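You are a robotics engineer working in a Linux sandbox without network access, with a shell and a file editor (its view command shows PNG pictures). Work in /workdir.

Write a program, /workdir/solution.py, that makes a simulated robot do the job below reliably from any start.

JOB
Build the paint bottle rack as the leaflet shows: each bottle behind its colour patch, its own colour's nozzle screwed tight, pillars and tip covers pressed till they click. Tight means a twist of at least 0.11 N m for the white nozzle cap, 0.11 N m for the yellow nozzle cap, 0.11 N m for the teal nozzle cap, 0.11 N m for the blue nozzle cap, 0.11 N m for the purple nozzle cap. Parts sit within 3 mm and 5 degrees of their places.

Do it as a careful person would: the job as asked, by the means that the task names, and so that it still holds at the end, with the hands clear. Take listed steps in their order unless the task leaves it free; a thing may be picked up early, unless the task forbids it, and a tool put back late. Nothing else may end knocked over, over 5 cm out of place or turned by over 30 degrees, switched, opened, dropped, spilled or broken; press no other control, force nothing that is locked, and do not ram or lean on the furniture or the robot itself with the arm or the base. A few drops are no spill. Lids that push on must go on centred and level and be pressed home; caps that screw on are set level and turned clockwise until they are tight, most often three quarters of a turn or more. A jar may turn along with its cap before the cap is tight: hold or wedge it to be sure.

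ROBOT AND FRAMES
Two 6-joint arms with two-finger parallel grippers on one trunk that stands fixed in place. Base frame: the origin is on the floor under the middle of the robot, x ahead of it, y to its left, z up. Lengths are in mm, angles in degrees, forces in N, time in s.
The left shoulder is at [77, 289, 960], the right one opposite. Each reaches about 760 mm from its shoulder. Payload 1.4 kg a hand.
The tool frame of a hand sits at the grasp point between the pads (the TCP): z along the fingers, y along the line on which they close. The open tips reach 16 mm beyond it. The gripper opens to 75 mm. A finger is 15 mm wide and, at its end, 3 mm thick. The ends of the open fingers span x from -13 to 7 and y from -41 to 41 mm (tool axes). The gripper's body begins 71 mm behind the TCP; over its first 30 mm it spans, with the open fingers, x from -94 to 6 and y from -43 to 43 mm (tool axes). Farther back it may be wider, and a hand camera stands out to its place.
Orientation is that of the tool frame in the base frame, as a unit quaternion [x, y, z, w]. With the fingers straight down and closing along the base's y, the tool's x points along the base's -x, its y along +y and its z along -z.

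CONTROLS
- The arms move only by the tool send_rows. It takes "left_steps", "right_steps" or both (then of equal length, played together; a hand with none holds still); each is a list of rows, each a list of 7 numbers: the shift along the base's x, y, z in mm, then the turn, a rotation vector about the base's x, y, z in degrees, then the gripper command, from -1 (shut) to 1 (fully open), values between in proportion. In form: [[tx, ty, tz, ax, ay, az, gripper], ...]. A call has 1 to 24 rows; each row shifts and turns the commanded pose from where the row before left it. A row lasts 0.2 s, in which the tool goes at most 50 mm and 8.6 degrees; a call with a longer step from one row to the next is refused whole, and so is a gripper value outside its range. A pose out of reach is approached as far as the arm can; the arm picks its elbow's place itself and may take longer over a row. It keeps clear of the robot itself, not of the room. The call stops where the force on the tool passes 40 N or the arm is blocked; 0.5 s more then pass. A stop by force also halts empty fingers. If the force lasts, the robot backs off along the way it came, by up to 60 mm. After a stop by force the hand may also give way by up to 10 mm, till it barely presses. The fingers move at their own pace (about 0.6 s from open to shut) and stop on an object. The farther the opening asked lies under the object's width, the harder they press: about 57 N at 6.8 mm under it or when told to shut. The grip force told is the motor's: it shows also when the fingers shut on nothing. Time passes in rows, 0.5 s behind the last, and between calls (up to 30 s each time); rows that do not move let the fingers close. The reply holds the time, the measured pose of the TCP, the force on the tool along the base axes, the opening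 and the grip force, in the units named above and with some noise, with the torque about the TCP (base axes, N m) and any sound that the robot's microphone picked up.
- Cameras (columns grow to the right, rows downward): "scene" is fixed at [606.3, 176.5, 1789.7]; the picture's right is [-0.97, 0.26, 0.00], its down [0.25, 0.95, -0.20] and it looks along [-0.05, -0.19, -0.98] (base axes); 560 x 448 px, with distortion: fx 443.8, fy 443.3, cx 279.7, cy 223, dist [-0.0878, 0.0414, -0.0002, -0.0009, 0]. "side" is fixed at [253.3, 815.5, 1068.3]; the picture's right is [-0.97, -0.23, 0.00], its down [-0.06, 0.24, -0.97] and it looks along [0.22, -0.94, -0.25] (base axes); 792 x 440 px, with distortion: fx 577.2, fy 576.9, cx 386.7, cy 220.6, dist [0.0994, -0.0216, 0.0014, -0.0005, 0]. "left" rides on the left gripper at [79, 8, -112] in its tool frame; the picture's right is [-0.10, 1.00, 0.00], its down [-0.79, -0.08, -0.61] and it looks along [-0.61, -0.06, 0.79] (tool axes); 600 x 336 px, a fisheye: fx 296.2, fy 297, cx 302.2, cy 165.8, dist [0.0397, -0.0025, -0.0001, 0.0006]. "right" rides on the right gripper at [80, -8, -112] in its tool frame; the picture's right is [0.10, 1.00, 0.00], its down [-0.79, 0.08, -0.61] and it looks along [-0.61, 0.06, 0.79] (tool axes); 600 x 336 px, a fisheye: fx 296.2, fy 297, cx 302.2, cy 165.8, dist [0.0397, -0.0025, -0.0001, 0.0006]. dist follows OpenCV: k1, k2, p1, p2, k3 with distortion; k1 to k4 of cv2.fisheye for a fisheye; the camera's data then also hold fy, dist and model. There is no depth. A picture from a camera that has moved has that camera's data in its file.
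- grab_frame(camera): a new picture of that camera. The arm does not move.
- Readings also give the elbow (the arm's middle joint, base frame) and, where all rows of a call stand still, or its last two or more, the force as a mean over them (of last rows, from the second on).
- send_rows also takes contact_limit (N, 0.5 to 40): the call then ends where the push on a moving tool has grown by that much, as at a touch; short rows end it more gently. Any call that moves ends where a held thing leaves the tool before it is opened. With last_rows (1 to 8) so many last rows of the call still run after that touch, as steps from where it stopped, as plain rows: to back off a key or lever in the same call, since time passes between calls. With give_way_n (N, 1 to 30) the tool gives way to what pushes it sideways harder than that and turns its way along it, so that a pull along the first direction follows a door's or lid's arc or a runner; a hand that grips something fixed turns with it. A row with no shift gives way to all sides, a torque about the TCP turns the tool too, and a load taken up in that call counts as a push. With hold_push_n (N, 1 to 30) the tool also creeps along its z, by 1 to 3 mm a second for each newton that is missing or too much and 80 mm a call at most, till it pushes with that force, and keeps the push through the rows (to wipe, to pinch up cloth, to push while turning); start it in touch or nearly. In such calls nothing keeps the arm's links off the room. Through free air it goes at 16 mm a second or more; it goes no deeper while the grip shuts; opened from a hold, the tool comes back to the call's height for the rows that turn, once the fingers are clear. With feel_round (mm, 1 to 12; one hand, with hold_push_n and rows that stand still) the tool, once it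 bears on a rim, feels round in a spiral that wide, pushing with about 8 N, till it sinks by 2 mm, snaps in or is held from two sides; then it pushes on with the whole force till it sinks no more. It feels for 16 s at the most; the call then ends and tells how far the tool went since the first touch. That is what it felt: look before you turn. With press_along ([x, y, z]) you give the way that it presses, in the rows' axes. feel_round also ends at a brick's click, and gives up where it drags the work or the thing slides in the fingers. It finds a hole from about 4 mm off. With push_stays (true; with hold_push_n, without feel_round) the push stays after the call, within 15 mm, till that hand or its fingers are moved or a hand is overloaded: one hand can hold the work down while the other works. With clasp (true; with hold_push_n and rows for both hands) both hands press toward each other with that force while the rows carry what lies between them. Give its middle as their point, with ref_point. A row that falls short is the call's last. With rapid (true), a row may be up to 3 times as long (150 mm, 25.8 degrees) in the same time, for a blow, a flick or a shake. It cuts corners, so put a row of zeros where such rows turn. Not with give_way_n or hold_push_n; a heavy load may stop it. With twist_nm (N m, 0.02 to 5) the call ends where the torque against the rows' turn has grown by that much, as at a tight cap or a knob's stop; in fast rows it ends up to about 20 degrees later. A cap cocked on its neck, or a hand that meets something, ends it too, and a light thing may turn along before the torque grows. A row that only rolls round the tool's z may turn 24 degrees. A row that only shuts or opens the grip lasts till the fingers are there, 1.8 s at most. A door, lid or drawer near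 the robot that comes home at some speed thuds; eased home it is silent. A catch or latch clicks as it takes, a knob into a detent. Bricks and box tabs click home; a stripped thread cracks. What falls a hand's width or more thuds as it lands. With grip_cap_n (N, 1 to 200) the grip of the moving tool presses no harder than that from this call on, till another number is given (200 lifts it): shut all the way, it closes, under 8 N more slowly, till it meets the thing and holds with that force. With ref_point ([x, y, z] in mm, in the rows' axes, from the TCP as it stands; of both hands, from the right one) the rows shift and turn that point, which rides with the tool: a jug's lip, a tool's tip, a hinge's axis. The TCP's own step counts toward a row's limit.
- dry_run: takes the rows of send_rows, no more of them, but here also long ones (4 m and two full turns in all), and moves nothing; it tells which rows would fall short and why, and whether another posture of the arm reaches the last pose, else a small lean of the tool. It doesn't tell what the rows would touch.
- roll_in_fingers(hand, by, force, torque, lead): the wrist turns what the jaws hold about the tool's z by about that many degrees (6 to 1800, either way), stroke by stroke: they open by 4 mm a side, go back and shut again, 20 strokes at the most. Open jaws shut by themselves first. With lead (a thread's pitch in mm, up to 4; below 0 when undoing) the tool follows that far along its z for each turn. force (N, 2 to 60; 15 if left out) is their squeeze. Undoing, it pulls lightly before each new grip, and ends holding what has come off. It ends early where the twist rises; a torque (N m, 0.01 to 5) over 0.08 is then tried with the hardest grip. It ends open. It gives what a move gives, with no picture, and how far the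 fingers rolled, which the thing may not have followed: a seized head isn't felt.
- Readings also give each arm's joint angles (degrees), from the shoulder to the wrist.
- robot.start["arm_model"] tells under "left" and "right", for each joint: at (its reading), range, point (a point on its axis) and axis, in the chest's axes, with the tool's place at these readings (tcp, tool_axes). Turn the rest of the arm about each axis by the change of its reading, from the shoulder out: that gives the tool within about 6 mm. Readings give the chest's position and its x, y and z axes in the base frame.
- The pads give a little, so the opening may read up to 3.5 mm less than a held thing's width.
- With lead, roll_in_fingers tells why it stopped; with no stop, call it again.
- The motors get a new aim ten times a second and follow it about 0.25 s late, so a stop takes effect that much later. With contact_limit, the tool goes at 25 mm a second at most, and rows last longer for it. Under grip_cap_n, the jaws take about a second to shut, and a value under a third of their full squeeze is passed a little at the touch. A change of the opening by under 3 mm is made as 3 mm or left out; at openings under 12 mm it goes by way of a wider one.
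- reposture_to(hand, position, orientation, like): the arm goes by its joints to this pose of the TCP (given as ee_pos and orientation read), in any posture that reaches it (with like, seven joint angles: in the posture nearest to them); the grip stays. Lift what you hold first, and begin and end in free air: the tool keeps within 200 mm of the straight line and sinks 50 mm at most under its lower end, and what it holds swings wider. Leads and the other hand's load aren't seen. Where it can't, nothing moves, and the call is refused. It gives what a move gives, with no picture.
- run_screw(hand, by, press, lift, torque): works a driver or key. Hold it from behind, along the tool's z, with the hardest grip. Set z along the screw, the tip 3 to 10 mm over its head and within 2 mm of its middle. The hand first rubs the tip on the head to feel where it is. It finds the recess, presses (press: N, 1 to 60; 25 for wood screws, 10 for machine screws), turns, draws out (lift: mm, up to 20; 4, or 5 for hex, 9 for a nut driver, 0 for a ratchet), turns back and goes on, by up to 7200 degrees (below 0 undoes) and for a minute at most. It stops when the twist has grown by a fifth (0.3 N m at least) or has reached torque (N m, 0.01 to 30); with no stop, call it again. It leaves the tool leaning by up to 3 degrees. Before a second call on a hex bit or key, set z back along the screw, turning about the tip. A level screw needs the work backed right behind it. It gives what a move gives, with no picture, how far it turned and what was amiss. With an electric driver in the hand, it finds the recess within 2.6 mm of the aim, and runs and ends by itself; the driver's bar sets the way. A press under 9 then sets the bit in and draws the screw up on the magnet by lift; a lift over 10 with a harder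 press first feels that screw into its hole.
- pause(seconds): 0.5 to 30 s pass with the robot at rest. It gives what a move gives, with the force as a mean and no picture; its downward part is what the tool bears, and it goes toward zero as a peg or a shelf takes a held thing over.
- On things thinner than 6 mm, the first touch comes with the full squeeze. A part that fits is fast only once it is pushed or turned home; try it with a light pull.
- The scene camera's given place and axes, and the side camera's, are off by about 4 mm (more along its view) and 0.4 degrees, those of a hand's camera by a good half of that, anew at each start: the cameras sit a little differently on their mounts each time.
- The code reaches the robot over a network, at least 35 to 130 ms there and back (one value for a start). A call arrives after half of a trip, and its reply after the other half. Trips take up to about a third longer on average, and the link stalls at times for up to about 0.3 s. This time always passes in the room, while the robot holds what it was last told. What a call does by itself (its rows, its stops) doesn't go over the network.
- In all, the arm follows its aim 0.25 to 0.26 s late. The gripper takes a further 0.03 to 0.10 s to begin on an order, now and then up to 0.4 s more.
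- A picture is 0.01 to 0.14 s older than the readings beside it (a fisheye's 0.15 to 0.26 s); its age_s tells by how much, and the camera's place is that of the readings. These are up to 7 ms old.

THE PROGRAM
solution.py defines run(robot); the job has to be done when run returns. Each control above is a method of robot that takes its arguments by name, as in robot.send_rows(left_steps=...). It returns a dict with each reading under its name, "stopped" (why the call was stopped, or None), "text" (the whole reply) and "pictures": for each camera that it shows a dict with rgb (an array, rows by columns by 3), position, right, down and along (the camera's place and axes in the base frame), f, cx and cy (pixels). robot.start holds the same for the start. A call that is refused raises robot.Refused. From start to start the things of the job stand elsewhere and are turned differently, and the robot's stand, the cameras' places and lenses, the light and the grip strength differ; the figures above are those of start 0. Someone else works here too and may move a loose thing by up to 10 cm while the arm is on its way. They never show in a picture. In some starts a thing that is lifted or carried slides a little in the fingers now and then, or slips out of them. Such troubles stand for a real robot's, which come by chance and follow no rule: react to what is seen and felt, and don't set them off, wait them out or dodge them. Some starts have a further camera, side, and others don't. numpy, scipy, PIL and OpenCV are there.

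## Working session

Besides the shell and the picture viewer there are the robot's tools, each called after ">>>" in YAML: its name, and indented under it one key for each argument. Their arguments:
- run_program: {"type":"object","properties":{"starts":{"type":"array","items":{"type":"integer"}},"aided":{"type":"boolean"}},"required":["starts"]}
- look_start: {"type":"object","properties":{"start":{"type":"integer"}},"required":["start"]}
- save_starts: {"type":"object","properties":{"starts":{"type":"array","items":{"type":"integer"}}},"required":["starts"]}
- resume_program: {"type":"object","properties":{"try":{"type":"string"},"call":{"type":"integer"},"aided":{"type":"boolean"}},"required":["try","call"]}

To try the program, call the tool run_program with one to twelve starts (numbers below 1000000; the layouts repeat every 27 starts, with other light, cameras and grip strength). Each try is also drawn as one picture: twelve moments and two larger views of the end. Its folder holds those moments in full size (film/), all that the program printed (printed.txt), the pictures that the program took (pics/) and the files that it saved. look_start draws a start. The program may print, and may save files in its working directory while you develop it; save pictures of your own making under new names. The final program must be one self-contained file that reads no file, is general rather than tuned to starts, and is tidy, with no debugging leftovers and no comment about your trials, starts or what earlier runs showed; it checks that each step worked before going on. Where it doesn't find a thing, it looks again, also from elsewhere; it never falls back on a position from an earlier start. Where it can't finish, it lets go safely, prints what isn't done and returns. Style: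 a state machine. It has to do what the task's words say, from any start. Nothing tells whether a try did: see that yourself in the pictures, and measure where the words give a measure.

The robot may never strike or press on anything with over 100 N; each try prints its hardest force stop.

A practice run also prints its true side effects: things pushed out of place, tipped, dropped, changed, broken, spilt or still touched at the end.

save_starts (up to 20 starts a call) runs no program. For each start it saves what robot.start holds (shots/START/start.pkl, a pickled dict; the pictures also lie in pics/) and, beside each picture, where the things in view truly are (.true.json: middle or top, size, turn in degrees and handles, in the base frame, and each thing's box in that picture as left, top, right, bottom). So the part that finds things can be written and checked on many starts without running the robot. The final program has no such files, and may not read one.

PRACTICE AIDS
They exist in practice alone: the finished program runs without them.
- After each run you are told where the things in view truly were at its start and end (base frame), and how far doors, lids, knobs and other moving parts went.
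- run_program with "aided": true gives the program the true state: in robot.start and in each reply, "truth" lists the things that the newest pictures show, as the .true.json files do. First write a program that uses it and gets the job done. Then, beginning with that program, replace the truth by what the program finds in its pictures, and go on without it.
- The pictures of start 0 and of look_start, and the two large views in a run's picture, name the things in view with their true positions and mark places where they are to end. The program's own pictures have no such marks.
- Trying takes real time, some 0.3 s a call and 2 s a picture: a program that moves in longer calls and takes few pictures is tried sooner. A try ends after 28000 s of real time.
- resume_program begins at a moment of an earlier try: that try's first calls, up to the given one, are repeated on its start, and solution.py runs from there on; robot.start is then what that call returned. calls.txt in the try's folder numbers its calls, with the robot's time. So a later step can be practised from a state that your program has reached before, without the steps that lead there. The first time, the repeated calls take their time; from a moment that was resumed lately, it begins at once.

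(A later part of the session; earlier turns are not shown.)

```bash
cd /workdir; cat dev/src/k_fitting.py; cat dev/src/m_job.py
```

```text
CAP_SEAT, CAP_TIGHT, CAP_LEAD = 99.5, 95.0, 3.0
TIGHT_TWIST = 0.2
GAP = 7.0
OFFSETS = [(0, 0), (0, 0), (2.5, 0), (-2.5, 0), (0, 2), (0, -2), (4.5, 0), (-4.5, 0)]  # away from the camera, and across


class Fit:
    """How a kind of part goes in: the heights above its seat at which it first touches and below which it is in,
    the weights of its turns when lining up, and whether it clicks."""

    def __init__(self, touch, inside, weights, clicks):
        self.touch, self.inside, self.weights, self.clicks = touch, inside, weights, clicks


FITS = {PILLAR: Fit(11.5, 8.7, [0.15, 0.15, 0], True), DECK: Fit(11.8, 7.5, [0.8, 0.3, 2.8], False),
        BOTTLE: Fit(50.0, 45.0, [0.3, 0.3, 0.5], False), CAP: Fit(9.3, 5.5, [0.15, 0.15, 0], False),
        COVER: Fit(12.5, 9.0, [0.15, 0.15, 0], True)}


class Step:
    """One part to be fitted: the parts that will do, what it goes on, and where on that."""

    def __init__(self, things, parent, place):
        self.things, self.parent, self.local = things, parent, Pose(place)
        self.thing, self.is_done = things[0], False
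        self.troubles, self.shunned = 0, []

    @property
    def seat(self):
        return self.parent.pose @ self.local

    @property
    def off(self):
        """The part's pose from its seat."""
        return self.seat.inv() @ self.thing.pose


class Fitter(Hands):
    """Putting parts in their places."""

    def offer(self, arm, step):
        """Bring the held part over its seat; tells the turn about the seat's axis that suits the arm."""
        thing, holds = step.thing, HOLDS[step.thing.kind]
        spins = spin(np.arange(0, 360, thing.kind.period or 5))
        tools = step.seat @ spins @ thing.local.inv()
        costs = fitting_costs(arm, holds, tools, self.table.obstacles(thing))
        if costs.min() == np.inf:
            raise Trouble(f"the {thing} cannot be fitted as it is held")
        self.travel(arm, tools[costs.argmin()].shifted((FITS[thing.kind].touch + GAP + 12) * UP))
        return spins[costs.argmin()]

    def aim(self, arm, step, turned, offset):
        """Line the held part up just over its first touch, till a picture shows that it is."""
        thing, fit = step.thing, FITS[step.thing.kind]
        for count in range(6):
            self.see_load(arm)
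            if thing.missed_since:
                raise Trouble(f"the {thing} does not show in the fingers")
            goal = (step.seat @ turned).shifted(fit.touch * UP + offset)
            if not arm.correction(thing.local, goal, fit.weights, GAP, 0.8 + 0.1 * count).any():
                break
            if np.linalg.norm(goal.p + GAP * UP - thing.pose.p) > 7:
                arm.move((goal @ thing.local.inv()).shifted((GAP + 2) * UP), step=8, rest=0)
            arm.line_up(thing.local, goal, fit.weights, GAP, 0.55)
        return goal

    def enter(self, arm, step):
        """Lower the held part till it goes in; after a miss, try again a little aside."""
        thing, turned = step.thing, self.offer(arm, step)
        for ahead, across in OFFSETS:
            goal = self.aim(arm, step, turned, about(2, arm.azimuth) @ [ahead, across, 0])
            arm.dip(thing.local, goal, 4)
            arm.press(goal.shifted(-8 * UP) @ thing.local.inv(), thing.local.p, 3)
            self.table.base.loosen(0.5)
            step.parent.loosen(0.7)
            self.see_load(arm)
            if step.off.p[2] < FITS[thing.kind].inside and np.linalg.norm(step.off.p[:2]) < 5.5:
                return turned
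            arm.relax()
            arm.move((goal @ thing.local.inv()).shifted((GAP + 2) * UP), step=6, rest=2)
        raise Trouble(f"the {thing} does not go in")

    def press_home(self, arm, step, turned):
        thing, clicks = step.thing, FITS[step.thing.kind].clicks
        seated = step.seat @ turned @ thing.local.inv()
        if thing.kind is BOTTLE:
            arm.move(seated.shifted(3 * UP), step=8, is_free=False)
        for force in range(7, 32, 3) if clicks else (2, 4, 7):
            arm.press(seated, thing.local.p, force)
            if arm.has_clicked if clicks else step.off.p[2] < 1:
                return
        if clicks or step.off.p[2] > 3.5:
            raise Trouble(f"the {thing} does not go home")

    def fit(self, arm, step):
        """Put the held part in its place and let go of it."""
        thing, arm.has_clicked = step.thing, False
        turned = self.enter(arm, step)
        self.press_home(arm, step, turned)
        thing.put(step.seat @ turned, 2, step.parent)
        self.table.base.loosen(1.5)
        step.parent.loosen(1)
        self.let_go(arm, HOLDS[thing.kind].rise)

    def sits(self, arm, step):
        """Whether a part sits in its place; None if no picture tells, even from farther off."""
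        thing = step.thing
        for azimuth in (None, 0, 30, -30):
            if azimuth is not None:
                self.go_to_see(arm, thing.centre, heading(thing.centre - shoulder(arm.hand)) + azimuth, 35, 240)
            is_shown = thing in self.look(arm)
            if is_shown and np.linalg.norm(step.off.p) < 2.7 and angle_between(step.off.R[:, 2], UP) < 4:
                return True
        return False if is_shown or thing.missed_since else None

    def stroke(self, arm, cap, lean, start, end, force, **options):
        """Grip a cap at one azimuth and turn it toward another; tells the clockwise angle made and whether a twist ended it."""
        back = np.linspace(arm.azimuth, start, 2 + int(abs(start - arm.azimuth) / 7))[1:]
        arm.follow(arm.model.joints(stroke_tools(cap, back, lean)), rest=2)
        self.look(arm)
        arm.line_up(Pose(TIP), stroke_tools(cap, start, lean) @ Pose(TIP), [0.1, 0.1, 0.02], 0, 1.5)
        arm.set_opening(0, force)
        if abs(arm.opening + 1 - 2 * CAP.radius) > 3:
            raise Trouble(f"the fingers did not close on the {cap}")
        before = arm.azimuth
        azimuths = np.linspace(before, before + end - start, 3 + int(abs(end - start) / 7))[1:]
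        is_stopped = arm.follow(arm.model.joints(stroke_tools(cap, azimuths, lean)), is_free=False, **options)
        angle = before - arm.azimuth
        cap.parent.loosen(2)
        self.table.base.loosen(0.7)
        arm.set_opening(STROKE_OPENING)
        return angle, is_stopped

    def screw(self, step):
        """Turn a seated cap clockwise till two strokes in a row meet the twist of a tight cap, then square its bottle up."""
        cap, bottle = step.thing, step.parent
        arm, lean, azimuths = stroke_plan(self.arms, cap, self.table.obstacles(cap, bottle))
        middle = azimuths[len(azimuths) // 2]
        self.park(self.other(arm))
        arm.asked_opening = STROKE_OPENING
        self.travel(arm, stroke_tools(cap, middle, lean).shifted(25 * UP))
        self.look(arm)
        arm.move(stroke_tools(cap, middle, lean), step=8, rest=0)
        turned, stops = 0.0, 0
        while stops < 2:
            if turned > 1500:
                raise Trouble(f"the {cap} does not get tight")
            force = 24 + max(turned - 800, 0) / 40
            angle, is_stopped = self.stroke(arm, cap, lean, middle if stops else azimuths[0], azimuths[-1], force, twist_nm=TIGHT_TWIST)
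            turned += angle
            stops = is_stopped * (1 + stops * (angle < 35))
            cap.put(bottle.pose @ Pose(max(cap.local.p[2] - CAP_LEAD * angle / 360, CAP_TIGHT) * UP), 0.6, bottle)
        step.local = Pose(CAP_TIGHT * UP)
        for _ in range(2):
            self.look(arm)
            askew = wrap(heading(bottle.local.R[:, 0]), 90)
            if askew > -2.5:
                break
            self.stroke(arm, cap, lean, arm.azimuth, arm.azimuth - askew, 15)
            bottle.put(bottle.pose @ spin(-askew), 1.5, bottle.parent)
        cap.loosen(2)
        arm.rise(25)
        return arm
MOST_TROUBLES = 8


class Job:
    """The state machine: each state is a method that returns the next one, and any trouble leads to recover."""

    def __init__(self, robot):
        self.robot, self.hands = robot, Fitter(robot)
        self.table = table = self.hands.table
        base = table.base
        bottles, caps, covers = ({colour: table.of(kind, colour)[0] for colour in COLOURS} for kind in (BOTTLE, CAP, COVER))
        self.stages = [
            [Step(table.of(PILLAR), base, stud) for stud in STUDS[:2]],
            [Step(table.of(PILLAR), base, stud) for stud in STUDS[2:]],
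            [Step([table.deck], base, PILLAR_BODY * UP)],
            [Step([bottles[colour]], base, SLOTS[colour] * Y) for colour in COLOURS],
            [Step([caps[colour]], bottles[colour], CAP_SEAT * UP) for colour in COLOURS],
            [Step([covers[colour]], caps[colour], 30 * UP) for colour in COLOURS]]
        self.step, self.leg, self.arm = self.stages[0][0], None, self.hands.arms[0]

    def run(self, state):
        while state:
            try:
                state = state()
            except (Trouble, self.robot.Refused) as trouble:
                print(f"{state.__name__}: {trouble}")
                self.step.troubles += 1
                state = self.recover if self.step.troubles < MOST_TROUBLES + 3 else self.report

    def pending(self):
        """The steps of the first stage that is not complete."""
        return next(filter(None, ([step for step in stage if not step.is_done] for stage in self.stages)), [])

    def survey(self):
        self.hands.survey()
        for thing in self.table.things:
            if not thing.known:
                self.hands.find(thing)
        return self.choose

    def choose(self):
        """Take the easiest of the steps that are due, or go on with the part that is under way."""
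        steps = sorted(self.pending(), key=lambda step: step is not self.step)
        if not steps:
            return self.finish
        self.step, plans = steps[0], []
        self.hands.look_over_table()
        if self.table.base.missed_since:
            self.hands.find(self.table.base)
        for step in steps:
            loose = [thing for thing in step.things if thing.parent is None]
            for thing in sorted(loose, key=lambda thing: (thing is not step.thing, np.linalg.norm(thing.centre - step.seat.p))):
                if thing.missed_since is not None:
                    self.step, step.thing = step, thing
                    return self.find
                if not plans or min(plan[0].cost for plan in plans) > 4 * LEG_COST:
                    spots = self.table.free_spots(thing) if thing.kind is not DECK else []
                    leg = plan_leg(self.hands.arms, thing, step.seat, self.table.obstacles(thing), spots, step.shunned)
                    plans += [(leg, step, thing)] if leg else []
        if not plans:
            self.table.lose(self.step.thing)
            raise Trouble(f"no way to fit the {self.step.thing}")
        self.leg, self.step, self.step.thing = min(plans, key=lambda plan: plan[0].cost)
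        self.arm = self.leg.arm
        return self.take

    def find(self):
        self.hands.find(self.step.thing)
        return self.choose

    def take(self):
        self.step.shunned.append(self.leg.take)
        self.hands.take(self.step.thing, self.leg)
        return self.fit if self.leg.is_last else self.set_down

    def set_down(self):
        thing = self.step.thing
        spots = itertools.chain([self.leg.goal(thing.kind.middle)[:2]], self.table.free_spots(thing))
        self.hands.set_down(self.arm, spots, self.leg.give)
        self.step.shunned.pop()
        return self.choose

    def put_back(self):
        """Put a part down that could not be fitted or placed as planned."""
        thing = self.step.thing
        if thing.kind is DECK:
            self.hands.set_down(self.arm, [self.table.deck_rest[0].pose.p[:2]], self.leg.take)
        else:
            self.hands.set_down(self.arm, self.table.free_spots(thing), self.arm.pose)
        return self.choose

    def fit(self):
        self.hands.fit(self.arm, self.step)
        return self.check

    def check(self):
        """See that the part sits in its place; if it does not, it is a loose part again."""
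        step, thing = self.step, self.step.thing
        sits = self.hands.sits(self.arm, step)
        if not (sits or sits is None and FITS[thing.kind].clicks):
            thing.take_after(thing)
            raise Trouble(f"the {thing} does not sit in its place")
        if thing.kind is CAP and step.local.p[2] > CAP_TIGHT:
            return self.screw
        step.is_done = True
        return self.choose

    def screw(self):
        self.arm = self.hands.screw(self.step)
        return self.check

    def recover(self):
        """Get the hands free and clear, and go on from what the table shows."""
        for arm in self.hands.arms:
            self.hands.withdraw(arm)
        if self.hands.load(self.arm):
            return self.put_back
        if self.step.troubles >= MOST_TROUBLES:
            return self.finish
        if not self.table.ground:
            return self.survey
        return self.choose if self.step.is_done or self.step.thing.parent is None else self.check

    def finish(self):
        for arm in self.hands.arms:
            self.hands.park(arm)
        return self.report

    def report(self):
        undone = [str(step.thing) for stage in self.stages for step in stage if not step.is_done]
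        print("Not fitted: " + ", ".join(undone) if undone else "The rack is built.")


def run(robot):
    job = Job(robot)
    job.run(job.survey)
```

```bash
cd /workdir; cat dev/src/a_geometry.py dev/src/aa_belief.py dev/src/b_kinematics.py
```

```text
import contextlib
import copy
import itertools
import re

import cv2
import numpy as np
from scipy.spatial.transform import Rotation

UP = np.array([0.0, 0.0, 1.0])


def unit(v):
    v = np.asarray(v, float)
    return v / (np.linalg.norm(v, axis=-1, keepdims=True) + 1e-12)


def turn(w):
    """Rotation matrix of a rotation vector in degrees."""
    return Rotation.from_rotvec(np.asarray(w, float), degrees=True).as_matrix()


def turn_of(R):
    return Rotation.from_matrix(R).as_rotvec(degrees=True)


def about(axis, angle):
    """Rotation matrices about coordinate axis 0, 1 or 2, for any array of angles."""
    a = np.radians(angle)
    c, s = np.cos(a), np.sin(a)
    i, j = (axis + 1) % 3, (axis + 2) % 3
    R = np.zeros(np.shape(a) + (3, 3))
    R[..., axis, axis] = 1
    R[..., i, i] = R[..., j, j] = c
    R[..., j, i], R[..., i, j] = s, -s
    return R


def heading(v):
    return np.degrees(np.arctan2(v[..., 1], v[..., 0]))


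def toward(azimuth):
    return about(2, azimuth)[:, 0]


def wrap(angle, period=360.0):
    return (angle + period / 2) % period - period / 2


def angle_between(a, b):
    return float(np.degrees(np.arccos(np.clip(unit(a) @ unit(b), -1, 1))))


def swing(a, b):
    """The smallest rotation that takes direction a to direction b."""
    return turn(unit(np.cross(a, b)) * angle_between(a, b))


class Pose:
    """A rigid placement, or an array of them: position p and rotation R."""

    def __init__(self, p=(0, 0, 0), R=None):
        self.p = np.array(p, float)
        self.R = np.eye(3) if R is None else np.array(R, float)

    def __matmul__(self, other):
        return Pose(self.p + (self.R @ other.p[..., None])[..., 0], self.R @ other.R)

    def __call__(self, points):
        p = self.p if self.p.ndim == 1 else self.p[..., None, :]
        return np.asarray(points, float) @ np.swapaxes(self.R, -1, -2) + p

    def __getitem__(self, index):
        return Pose(self.p[index], self.R[index])

    def inv(self):
        back = np.swapaxes(self.R, -1, -2)
        return Pose(-(back @ self.p[..., None])[..., 0], back)

    def shifted(self, d):
        return Pose(self.p + d, self.R)

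    def turned(self, R, centre):
        return Pose(centre + R @ (self.p - centre), R @ self.R)

    def nudged(self, x):
        return Pose(self.p + x[:3], turn(x[3:6]) @ self.R)

    def to(self, other):
        """The nudge that leads to the other pose."""
        return np.r_[other.p - self.p, turn_of(other.R @ self.R.T)]


def spin(angle):
    """Poses turned about the upright axis."""
    return Pose(np.zeros(np.shape(angle) + (3,)), about(2, angle))


def stepped(x):
    """The poses reached by small steps: three shifts in mm, then three turns in degrees."""
    return Pose((turn(x[..., 3:] / 2) @ x[..., :3, None])[..., 0], turn(x[..., 3:]))


def carry(pose):
    """The matrix that tells a small step of a frame in the axes in which its pose is given."""
    return np.block([[pose.R, np.radians(np.cross(pose.p, pose.R.T).T)], [np.zeros((3, 3)), pose.R]])


def scatter(pose, spreads, axes):
    """The covariance of a frame's steps, from spreads along and about other axes."""
    root = carry(pose.inv() @ axes) * spreads
    return root @ root.T


def lattice(*axes):
    return [g.ravel() for g in np.meshgrid(*axes, indexing="ij")]
class Belief:
    """A Kalman filter over the poses of all frames and the errors of the arms."""

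    def __init__(self):
        self.frames, self.covariance = [], np.zeros((0, 0))

    def enrol(self, frame, size):
        self.frames.append(frame)
        self.covariance = np.pad(self.covariance, (0, size))
        return slice(len(self.covariance) - size, len(self.covariance))

    def sensitivity(self, frame, observer=None):
        """How each unknown moves a frame as seen from another one."""
        H, back = np.zeros((6, len(self.covariance))), frame.pose.inv()
        for sign, link in ((1, frame), (-1, observer)):
            while link is not None:
                H[:, link.slot] += sign * carry(back @ link.pose) @ link.motion()
                link = link.parent
        return H

    def between(self, frame, observer=None):
        H = self.sensitivity(frame, observer)
        return H @ self.covariance @ H.T

    def update(self, frame, observer, information, pull, trust=True):
        """Take in a measurement of a frame from an observer; without trust only the estimates move."""
        H = self.sensitivity(frame, observer)
        shared = self.covariance @ H.T
        gain = shared @ np.linalg.inv(np.eye(6) + information @ H @ shared)
        if trust:
            gained = gain @ information @ shared.T
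            self.covariance -= (gained + gained.T) / 2
        change = gain @ pull
        for other in self.frames:
            other.adjust(change[other.slot])


class Frame:
    """A frame that rides on its parent, or stands in the room, at a pose that is known only roughly."""

    def __init__(self, belief, local, parent=None, spreads=0.0, size=6):
        self.belief, self.local, self.parent = belief, local, parent
        self.slot = belief.enrol(self, size)
        self.restart(np.eye(size) * np.square(spreads))

    @property
    def pose(self):
        return self.local if self.parent is None else self.parent.pose @ self.local

    def motion(self):
        return np.eye(6)

    def adjust(self, change):
        if change.any():
            self.local = self.local @ stepped(change)

    def restart(self, covariance):
        everything = self.belief.covariance
        everything[self.slot] = everything[:, self.slot] = 0
        everything[self.slot, self.slot] = covariance

    def take_after(self, source, parent=None):
        """Take over the present pose of a frame, with all that is known of it, and ride on the parent from now on."""
        H, everything = self.belief.sensitivity(source, parent), self.belief.covariance
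        self.local, self.parent = source.pose if parent is None else parent.pose.inv() @ source.pose, parent
        shared = H @ everything
        everything[self.slot], everything[:, self.slot] = shared, shared.T
        everything[self.slot, self.slot] = shared @ H.T
SIDE = {"left": 1.0, "right": -1.0}
JOINT_RANGE = np.array([[-148, 173], [-88, 118], [21, 175], [-88, 88], [2, 178], [-118, 118]], float)
LINKS = np.array([[20, 0, 0], [0, 0, 264], [245, 0, 60], [74, 0, 0], [0, 0, 0], [166.3, 0, -44]], float)
LINK_MASS = np.array([0, 1.4, 1.0, 0.45, 0.4, 0.7])
LINK_CENTRE = np.array([[0, 0, 0], [0, 0, 132], [122, 0, 30], [37, 0, 0], [30, 0, 0], [90, 0, 0]], float)
FLANGE = np.array([[0, 0, 1], [0, 1, 0], [-1, 0, 0]], float)
STIFFNESS = np.array([1.4, 1.4, 1.4, 0.175, 0.175, 0.175])  # N m a degree
FRICTION = np.array([0.23, 1.2, 0.65, 0.6, 0.55, 0.55])  # degrees by which a command has to lead a joint to move it
GEAR_PLAY = 0.16


def hand_rotation(azimuth, lean, roll=0.0):
    """Fingers leaning from straight down toward the azimuth, the camera on the lower side."""
    return about(2, azimuth) @ about(1, 90 - lean) @ about(0, roll) @ FLANGE


def shoulder(hand):
    return np.array([60.0, 300.0 * SIDE[hand], 960.0])


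def chain(hand, q):
    """Origins, frames and axes of the six joints and the tool's place, for any array of joint vectors."""
    s = SIDE[hand]
    q = np.asarray(q, float)
    p = np.broadcast_to(shoulder(hand), q.shape[:-1] + (3,))
    R = np.eye(3)
    origins, frames, axes = [], [], []
    for j, (axis, sign, zero) in enumerate(((2, -s, 0), (1, 1, 0), (1, 1, 90), (1, 1, 0), (2, s, 90), (0, -s, 0))):
        R = R @ about(axis, sign * (q[..., j] - zero))
        origins.append(p)
        frames.append(R)
        axes.append(sign * R[..., axis])
        p = p + R @ LINKS[j]
    return np.stack(origins, -2), np.stack(frames, -3), np.stack(axes, -2), p, R @ FLANGE


def forward(hand, q):
    return Pose(*chain(hand, q)[3:])


def jacobian(hand, q, point=None):
    """Shift (mm) and turn (degrees) at the point for one degree of each joint."""
    origins, _, axes, tcp, _ = chain(hand, q)
    arms = (tcp if point is None else point) - origins
    return np.vstack([np.cross(axes, arms).T * np.pi / 180, axes.T])


def gravity_torque(hand, q):
    origins, frames, axes, _, _ = chain(hand, q)
    centres = origins + np.einsum("...jab,jb->...ja", frames, LINK_CENTRE)
    mass = LINK_MASS[::-1].cumsum()[::-1]
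    moment = np.flip(np.flip(centres * LINK_MASS[:, None], -2).cumsum(-2), -2) - origins * mass[:, None]
    return (axes * np.cross(moment, -0.00981 * UP)).sum(-1)


def inverse(hand, pose):
    """Joint angles for any array of tool poses; the elbow reads below its range where the arm is too short."""
    s = SIDE[hand]
    wrist = pose.p - 44 * pose.R[..., 0] - 166.3 * pose.R[..., 2] - shoulder(hand)
    azimuth = heading(wrist)
    local = about(2, -azimuth) @ pose.R
    yaw = np.degrees(np.arcsin(np.clip(local[..., 1, 2], -1, 1)))
    pitch = wrap(np.degrees(np.arctan2(-local[..., 2, 2], local[..., 0, 2])) - 90) + 90
    roll = np.degrees(np.arctan2(-local[..., 1, 0], local[..., 1, 1]))
    out = np.hypot(wrist[..., 0], wrist[..., 1]) - 20 - 74 * np.cos(np.radians(pitch))
    up = wrist[..., 2] + 74 * np.sin(np.radians(pitch))
    upper, fore = 264.0, np.hypot(245, 60)
    bend = np.arccos(np.clip((out * out + up * up - upper * upper - fore * fore) / (2 * upper * fore), -1, 1))
    q1 = np.degrees(np.arctan2(out, up) - np.arctan2(fore * np.sin(bend), upper + fore * np.cos(bend)))
    q2 = np.degrees(bend + np.arctan2(60, 245))
    return np.stack([-s * azimuth, q1, q2, pitch - q1 - q2 + 90, 90 + s * yaw, s * roll], -1)


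def joint_margin(q):
    return np.minimum(q - JOINT_RANGE[:, 0], JOINT_RANGE[:, 1] - q).min(-1)


def freedom(q):
    """How far the arm is from its limits: degrees for the joints, millimetres of spare reach for the elbow."""
    spare = 515.5 - 516.2 * np.cos(np.radians(q[..., 2] - 13.8) / 2)
    return np.minimum(np.minimum(joint_margin(q), spare), 76 - abs(q[..., 4] - 90))


def read_joints(reply, hand):
    """Joint angles refined with the finer readings of the tool's pose."""
    q = np.array(reply[hand + "_joint angles"], float)[[0, 1, 3, 4, 5, 6]]
    tool = forward(hand, q)
    R = Rotation.from_quat(reply[hand + "_orientation"]).as_matrix()
    weight = np.array([20.0] * 3 + [20.0] * 3)
    miss = np.r_[reply[hand + "_ee_pos"] - tool.p, turn_of(R @ tool.R.T)] * weight
    A = np.vstack([jacobian(hand, q) * weight[:, None], 30 * np.eye(6)])
    return q + np.linalg.lstsq(A, np.r_[miss, np.zeros(6)], rcond=None)[0]


class ArmModel(Frame):
    """The tool's true frame for given joint readings, and the camera that rides on it.

    Each joint has an error of its zero, a give under load, play in its gears, and a rest that drifts with the posture.
    """

    EXPECTED = np.array([[0] * 6, [0.06, 0.05, 0.045, 0.38, 0.5, 0.4], [0.14, 0.01, 0.01, 0.01, 0.02, 0.02], [0] * 6])
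    SPREADS = np.array([[1, 3, 3, 3, 3, 3], [0.03, 0.02, 0.025, 0.1, 0.15, 0.15], [0.03, 0.02, 0.02, 0.02, 0.02, 0.02],
                        [0.08, 0.08, 0.08, 0.12, 0.12, 0.12]])
    FOOT_SPREADS = [12, 12, 12, 2, 2, 2]
    MOUNT_SPREADS = [1.2, 1.2, 2.5, 0.2, 0.2, 0.2]

    def __init__(self, belief, hand):
        s = SIDE[hand]
        self.hand, self.errors = hand, self.EXPECTED.copy()
        self.q, self.play, self.strain = np.zeros((3, 6))
        foot = Frame(belief, Pose(shoulder(hand)), None, self.FOOT_SPREADS)
        super().__init__(belief, Pose(), foot, self.SPREADS.ravel(), self.SPREADS.size)
        view = np.array([[-0.0975 * s, -0.7873, -0.6089], [0.9953, -0.077 * s, -0.0597 * s], [0, -0.6118, 0.791]])
        self.mount = Pose([79.5, 7.7 * s, -112.4], Rotation.from_matrix(view).as_matrix())
        self.camera = Frame(belief, self.mount, self, self.MOUNT_SPREADS)

    def causes(self, q, strain):
        return np.stack(np.broadcast_arrays(1.0, gravity_torque(self.hand, q) - strain, self.play, 1.0), -2)

    def bend(self, q, strain=0.0):
        """True joint angles less their readings, when the motors push with this much torque beyond the arm's weight."""
        return (self.causes(q, strain) * self.errors).sum(-2)

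    def from_foot(self, q, strain=0.0):
        return forward(self.hand, q + self.bend(q, strain)).shifted(-shoulder(self.hand))

    def tools(self, q):
        return self.parent.pose @ self.from_foot(q)

    def joints(self, pose):
        """Joint readings at which the tool truly has this pose."""
        bent = inverse(self.hand, (self.parent.pose.inv() @ pose).shifted(shoulder(self.hand)))
        return bent - self.bend(bent - self.errors[0])

    def lost_motion(self, way):
        """How far each motor has to turn the given way before its link follows."""
        return self.errors[2] * (way + abs(way) * self.play)

    def stand(self, q, strain, last_way=0.0):
        """Take new readings; the farther the joints went, the less is known of the drift."""
        went = abs(q - self.q)
        kept = np.exp(-np.linalg.norm(went) / 40 - np.minimum(went, 0.2))
        drift, covariance = np.arange(self.slot.stop - 6, self.slot.stop), self.belief.covariance
        covariance[drift] *= kept[:, None]
        covariance[:, drift] *= kept
        covariance[drift, drift] += (1 - kept ** 2) * self.SPREADS[-1] ** 2
        self.errors[-1] *= kept
        self.play = np.where(last_way, -last_way, np.clip(self.play - (q - self.q) / GEAR_PLAY, -1, 1))
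        self.q, self.strain = q, strain
        self.local = self.from_foot(q, strain)

    def motion(self):
        J = np.kron(np.eye(2), self.local.R.T) @ jacobian(self.hand, self.q + self.bend(self.q))
        return np.hstack([J * cause for cause in self.causes(self.q, self.strain)])

    def adjust(self, change):
        self.errors = self.errors + change.reshape(-1, 6)
        self.local = self.from_foot(self.q, self.strain)
```

```bash
cd /workdir; cat dev/src/c_arm.py dev/src/d_shapes.py
```

```text
class Trouble(Exception):
    """A step did not work out; the state machine decides what to do next."""


class Arm:
    """Moves one arm along true poses, allowing for the friction in its soft joints."""

    def __init__(self, robot, belief, hand):
        self.robot, self.hand = robot, hand
        self.model = ArmModel(belief, hand)
        self.command, self.bias = read_joints(robot.start, hand), np.zeros(6)
        self.weight = self.turned_since_anchor = 0.0
        self.asked_opening = self.held_width = 75.0
        self.has_clicked = False
        self.read(robot.start)

    @property
    def q(self):
        return self.model.q

    @property
    def pose(self):
        return self.model.pose

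    @property
    def opening(self):
        return self.reply[self.hand + "_grip_width"]

    @property
    def grip(self):
        return float(np.clip(self.asked_opening / 37.5 - 1, -1, 1))

    @property
    def is_holding(self):
        return self.grip == -1 and self.opening > 0.5 * self.held_width

    @property
    def azimuth(self):
        return wrap(heading(self.pose.R[:, 1]) - 90)

    def read(self, reply):
        self.reply, q = reply, read_joints(reply, self.hand)
        self.model.stand(q, STIFFNESS * (self.command - q))
        self.has_clicked |= bool(re.search(r"heard:.*(snap|click)", reply["text"]))
        return reply

    def rows(self, rows, **options):
        """Send rows; tells whether a twist that was asked for ended them. Any other stop is a trouble."""
        for i in range(0, len(rows), 24):
            reply = self.read(self.robot.send_rows(**{self.hand + "_steps": rows[i:i + 24]}, **options))
            stopped = reply["stopped"] or "out of reach" in reply["text"] and "out of reach"
            if stopped:
                self.resync()
                if "twist_nm" not in options or "torque" not in stopped:
                    raise Trouble(stopped)
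                return True
        return False

    def still(self, count):
        return [[0.0] * 6 + [self.grip]] * count

    def drive(self, commands, rest=1, **options):
        """Send joint commands, one to a row, and then rest; a stretched arm swings for longer."""
        rows = []
        for q in np.clip(commands, JOINT_RANGE[:, 0] + 0.5, JOINT_RANGE[:, 1] - 0.5):
            for parts in itertools.count(1):
                poses = forward(self.hand, np.linspace(self.command, q, parts + 1))
                steps = np.array([poses[i].to(poses[i + 1]) for i in range(parts)])
                if (np.linalg.norm(steps.reshape(-1, 2, 3), axis=2) < [48, 8.4]).all():
                    break
            rows += [step + [self.grip] for step in steps.tolist()]
            self.turned_since_anchor += abs(q - self.command).max()
            self.command = q
        return self.rows(rows + self.still(rest and rest + 4 * int(self.command[2] < 60)), **options)

    def anchor(self):
        """Give the command outright, since the small errors of many rows add up."""
        tool, self.turned_since_anchor = forward(self.hand, self.command), 0.0
        with contextlib.suppress(self.robot.Refused):
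            self.read(self.robot.reposture_to(hand=self.hand, position=tool.p.tolist(), like=self.reply[self.hand + "_joint angles"],
                                              orientation=Rotation.from_matrix(tool.R).as_quat().tolist()))

    def resync(self):
        """Put the command where the arm stands."""
        self.settle()
        self.command = self.q
        self.anchor()

    def settle(self):
        for _ in range(6):
            before = self.q
            self.read(self.robot.pause(seconds=0.5))
            if abs(self.q - before).max() < 0.15:
                break

    def spring(self, q, force, point=(0, 0, 0)):
        """How far the command has to lie beyond the joints for a force at a point of the tool."""
        J = jacobian(self.hand, q, forward(self.hand, q)(point))
        return np.degrees(J[:3].T @ force) / 1000 / STIFFNESS

    def aim(self, q, way):
        """The command that brings each joint to q from the given way; way 0 leaves it at rest."""
        return q + self.bias + way * FRICTION + self.model.lost_motion(way) + self.spring(q, self.weight * UP)

    def relax(self):
        self.drive([self.aim(self.q, 0)], rest=0)

    def follow(self, path, rest=1, is_free=True, **options):
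        """Go along joint readings, one to a row. In free air, learn from how far the joints trail their command."""
        commands, anchor, way = [], self.q, np.zeros(6)
        went_far = np.ptp(np.vstack([self.q, path]), axis=0) > 0.8
        for q in path:
            moving = abs(q - anchor) > 0.12
            way, anchor = np.where(moving, np.sign(q - anchor), way), np.where(moving, q, anchor)
            commands.append(self.aim(q, way))
        if self.drive(commands, rest, **options):
            return True
        if is_free and rest and self.turned_since_anchor > 25:
            self.anchor()
            self.settle()
        self.model.stand(self.q, self.model.strain, way * went_far)
        if is_free and rest:
            excess = self.command - self.aim(self.q, way)
            self.bias = np.clip(self.bias + 0.2 * went_far * np.clip(excess, -0.6, 0.6), -0.6, 0.6)
            if (abs(self.command - self.q) > FRICTION + 1.8).any():
                self.resync()
        return False

    def move(self, goal, step=25.0, **options):
        """Go along a straight line of the tool."""
        start = self.pose
        way = start.to(goal)
        count = 1 + int(max(np.linalg.norm(way[:3]) / step, np.linalg.norm(way[3:]) / 6))
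        shares = np.outer(np.arange(1, count + 1) / count, way)
        path = self.model.joints(Pose(start.p + shares[:, :3], turn(shares[:, 3:]) @ start.R))
        if joint_margin(path[-1]) < 0.5:
            raise Trouble("out of reach")
        self.follow(path, **options)

    def rise(self, height):
        """Go straight up, or as far up as the joints allow; friction alone may get a short rise stopped."""
        top = self.pose.shifted(height * UP)
        for is_last in (False, False, True):
            drops = np.arange(0, max(top.p[2] - self.pose.p[2], 1), 10)[::-1]
            path = self.model.joints(Pose(top.p - np.outer(drops, UP), top.R))
            with contextlib.suppress(*[] if is_last else [Trouble]):
                self.follow(np.clip(path, JOINT_RANGE[:, 0] + 1, JOINT_RANGE[:, 1] - 1), rest=2)
                return

    def miss(self, held, goal):
        """How far a frame that rides with the tool is from the goal, and how each joint changes that."""
        nominal = forward(self.hand, self.q)
        J = jacobian(self.hand, self.q, nominal(held.p))
        return (self.pose @ held).to(goal), np.kron(np.eye(2), self.pose.R @ nominal.R.T) @ J

    def correction(self, held, goal, weights, gap, tolerance):
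        """The turns of as few joints as may be, after which the shoulder alone can lower a held frame through the gap onto the goal."""
        miss, J = self.miss(held, goal)
        weights = np.r_[1, 1, 1, weights]
        A, b = J * weights[:, None], miss * weights
        for joints, allowed in (([1], tolerance), ([1, 3, 4, 5], 0.7 * tolerance), (range(6), np.inf)):
            need = np.zeros(6)
            need[joints] = np.linalg.solve(A[:, joints].T @ A[:, joints] + 0.02 * np.eye(len(joints)), A[:, joints].T @ b)
            if np.linalg.norm(A @ need - b) < allowed:
                break
        need[1] += gap / J[2, 1]
        effect = np.linalg.norm(A - np.outer(A[:, 1], A[:, 1] @ A) / (A[:, 1] @ A[:, 1]), axis=0)
        effect[1] = 0.5 * tolerance * abs(J[2, 1]) / max(0.5 * gap, 2)
        return need * (abs(need) * effect > 0.5 * tolerance)

    def line_up(self, *target):
        """Inch the joints till no correction is needed."""
        extra, last = np.zeros(6), np.zeros(6)
        for _ in range(10):
            need = self.correction(*target)
            way = np.sign(need)
            if not way.any():
                break
            extra, before = np.where(way == last, extra, 0), self.q
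            self.drive([self.aim(self.q + need + way * extra, way)])
            extra, last = np.where(way * (self.q - before) < 0.08, extra + 0.15, 0), way

    def dip(self, held, goal, beyond):
        """Move a held frame with the shoulder alone, to the goal's height and some way beyond."""
        miss, J = self.miss(held, goal)
        angle, shoulder_only = (miss[2] - beyond) / J[2, 1], np.eye(6)[1]
        angles = np.linspace(0, angle, 2 + int(abs(miss[2] - beyond) / 3))[1:]
        self.drive([self.aim(self.q + a * shoulder_only, np.sign(angle) * shoulder_only) for a in angles])

    def lower(self, held, goal):
        """Bring a held frame to the goal's height with the shoulder alone."""
        for attempt in range(5):
            if -1.2 < self.miss(held, goal)[0][2] < 2.2:
                break
            self.dip(held, goal, 0.6 * attempt - 0.6)

    def most_force(self, point):
        """The hardest push down on a point of the tool under which the wrist does not count as blocked."""
        return 21.0 / abs(self.spring(self.q, UP, point)[3])

    def press(self, goal, point, force):
        """Aim at the goal and push down on a point of the tool with this force, without leaning the hand."""
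        q = self.model.joints(goal)
        push = 1.07 * self.spring(q, -force * UP, point)
        self.drive(np.linspace(self.command, self.aim(q, np.tanh(push) / 2) + push, 4)[1:], rest=2)

    def set_opening(self, width, force=200):
        self.asked_opening = width
        self.rows(self.still(1), grip_cap_n=force)

    def solids(self):
        origins = chain(self.hand, self.q)[0]
        links = [Solid(Pose((a + b) / 2, swing(UP, b - a)), [50, 50, np.linalg.norm(b - a) / 2 + 40], True)
                 for a, b in (origins[1:3], origins[2:4])]
        return links + [box(-94, 100, -50, 50, -240, 16).at(self.pose)]
TABLE = 720.0
FINGER = np.array([  # z, x of the sloping edge, thickness
    [16, -4, 3], [12, -8, 3.5], [8, -12, 4.5], [4, -15.5, 5.5], [0, -19, 6.5], [-6, -25, 8], [-13, -33, 10],
    [-21, -43, 12.5], [-30, -55, 16], [-41, -70, 20], [-54, -92, 26], [-62, -92, 26]], float)
FINGER_EDGE = 6.5


class Solid:
    """A box or an upright cylinder, by its centre and half sizes."""

    def __init__(self, pose, half, is_round=False):
        self.pose, self.half, self.is_round = pose, np.array(half, float), is_round
        self.size = np.sqrt(self.half @ self.half)

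    def at(self, pose):
        return Solid(pose @ self.pose, self.half, self.is_round)

    def distance(self, points):
        local = abs((points - self.pose.p) @ self.pose.R)
        if self.is_round:
            local[..., 0], local[..., 1] = np.hypot(local[..., 0], local[..., 1]), -1e3
        d = local - self.half
        return np.sqrt((np.maximum(d, 0) ** 2).sum(-1)) + np.minimum(d.max(-1), 0)

    def corners(self):
        ring = about(2, np.arange(0, 360, 30))[:, :, 0] if self.is_round else np.array([[1, 1, 0], [1, -1, 0], [-1, 1, 0], [-1, -1, 0]])
        return self.pose(np.vstack([ring - UP, ring + UP]) * self.half)

    def hides(self, points, eye, margin):
        """Which points lie behind the solid, grown by the margin, as seen from the eye."""
        start = (points - self.pose.p) @ self.pose.R
        way = (eye - points) @ self.pose.R + 1e-9
        half = self.half + margin
        low, high = np.sort([(-half - start) / way, (half - start) / way], axis=0)
        enter, leave = low.max(-1), high.min(-1)
        if self.is_round:
            a, b = (way[:, :2] ** 2).sum(1), (way[:, :2] * start[:, :2]).sum(1)
            root = np.sqrt(np.maximum(b * b - a * ((start[:, :2] ** 2).sum(1) - half[0] ** 2), 0))
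            enter, leave = np.maximum(enter, (-b - root) / a), np.minimum(leave, (-b + root) / a)
        return (leave > np.maximum(enter, 0)) & (enter < 1)


def box(x0, x1, y0, y1, z0, z1):
    return Solid(Pose([(x0 + x1) / 2, (y0 + y1) / 2, (z0 + z1) / 2]), [(x1 - x0) / 2, (y1 - y0) / 2, (z1 - z0) / 2])


def cylinder(radius, z0, z1, x=0.0, y=0.0):
    return Solid(Pose([x, y, (z0 + z1) / 2]), [radius, radius, (z1 - z0) / 2], True)


TRUNK = box(-200, 140, -411, 411, 0, 844)


def trunk_gap(hand, q):
    """Room before the robot, which takes the gripper and its camera for two large balls, refuses to go nearer to its trunk."""
    return (TRUNK.distance(forward(hand, q)([[-30, 0, -63], [93, 0, -120]])) - [94, 31]).min(-1)


def finger_points(opening):
    """Points on both fingers, in tool axes."""
    points = []
    for z, back, thick in FINGER:
        for x in np.linspace(back, FINGER_EDGE, 3 if z > 6 else 4 if z > -25 else 6):
            points += [[x, s * (opening / 2 + t), z] for s in (-1, 1) for t in (0, thick)]
    return np.array(points)


def body_balls(hand):
    """Balls (x, y, z, radius) that fill the gripper's body, its motors and its camera, in tool axes."""
    y = 8.3 * SIDE[hand]
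    balls = [[x, v, -74.5, 13] for x in np.linspace(-84, -4, 6) for v in np.linspace(-33, 33, 5)]
    balls += [[-44, 0, z, 31] for z in (-100, -125, -150, -172)] + [[-83, 0, -97, 18]]
    balls += [[x, y / 2, -124, 8] for x in range(-10, 80, 11)] + [[86.2, y, -121.1, 12]]
    balls += [[86.2 + dx, y + dy, -121.1 + dz, 2] for dy in (-11, 11) for dx, dz in ((15, 2), (-15, -2), (2, -15), (-2, 15))]
    return np.array(balls, float)


def link_balls(hand, q):
    """Balls round the wrist motors and the forearm, in the base frame."""
    origins, frames, _, _, _ = chain(hand, q)
    elbow, pitch, yaw = origins[..., 2, :], origins[..., 3, :], origins[..., 4, :]
    centres = [yaw + 70 * frames[..., 3, :, 2], pitch + 30 * frames[..., 3, :, 2]]
    centres += [pitch + t * (elbow - pitch) for t in (0, 0.2, 0.4, 0.6, 0.8, 1)]
    return np.stack(centres, -2), np.array([40, 45] + [48] * 6, float)


def gaps(points, solids, limit=30.0, radii=0.0):
    """Smallest gap to the solids for each set of balls (points: sets by balls by 3)."""
    gap, radii = np.full(len(points), limit), np.broadcast_to(radii, points.shape[1])
    for solid in solids:
        reach = abs(solid.pose.R) @ solid.half + limit
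        near = (abs(points - solid.pose.p) < reach + radii[:, None]).all(-1)
        sets, balls = np.nonzero(near)
        np.minimum.at(gap, sets, solid.distance(points[sets, balls]) - radii[balls])
    return gap
```

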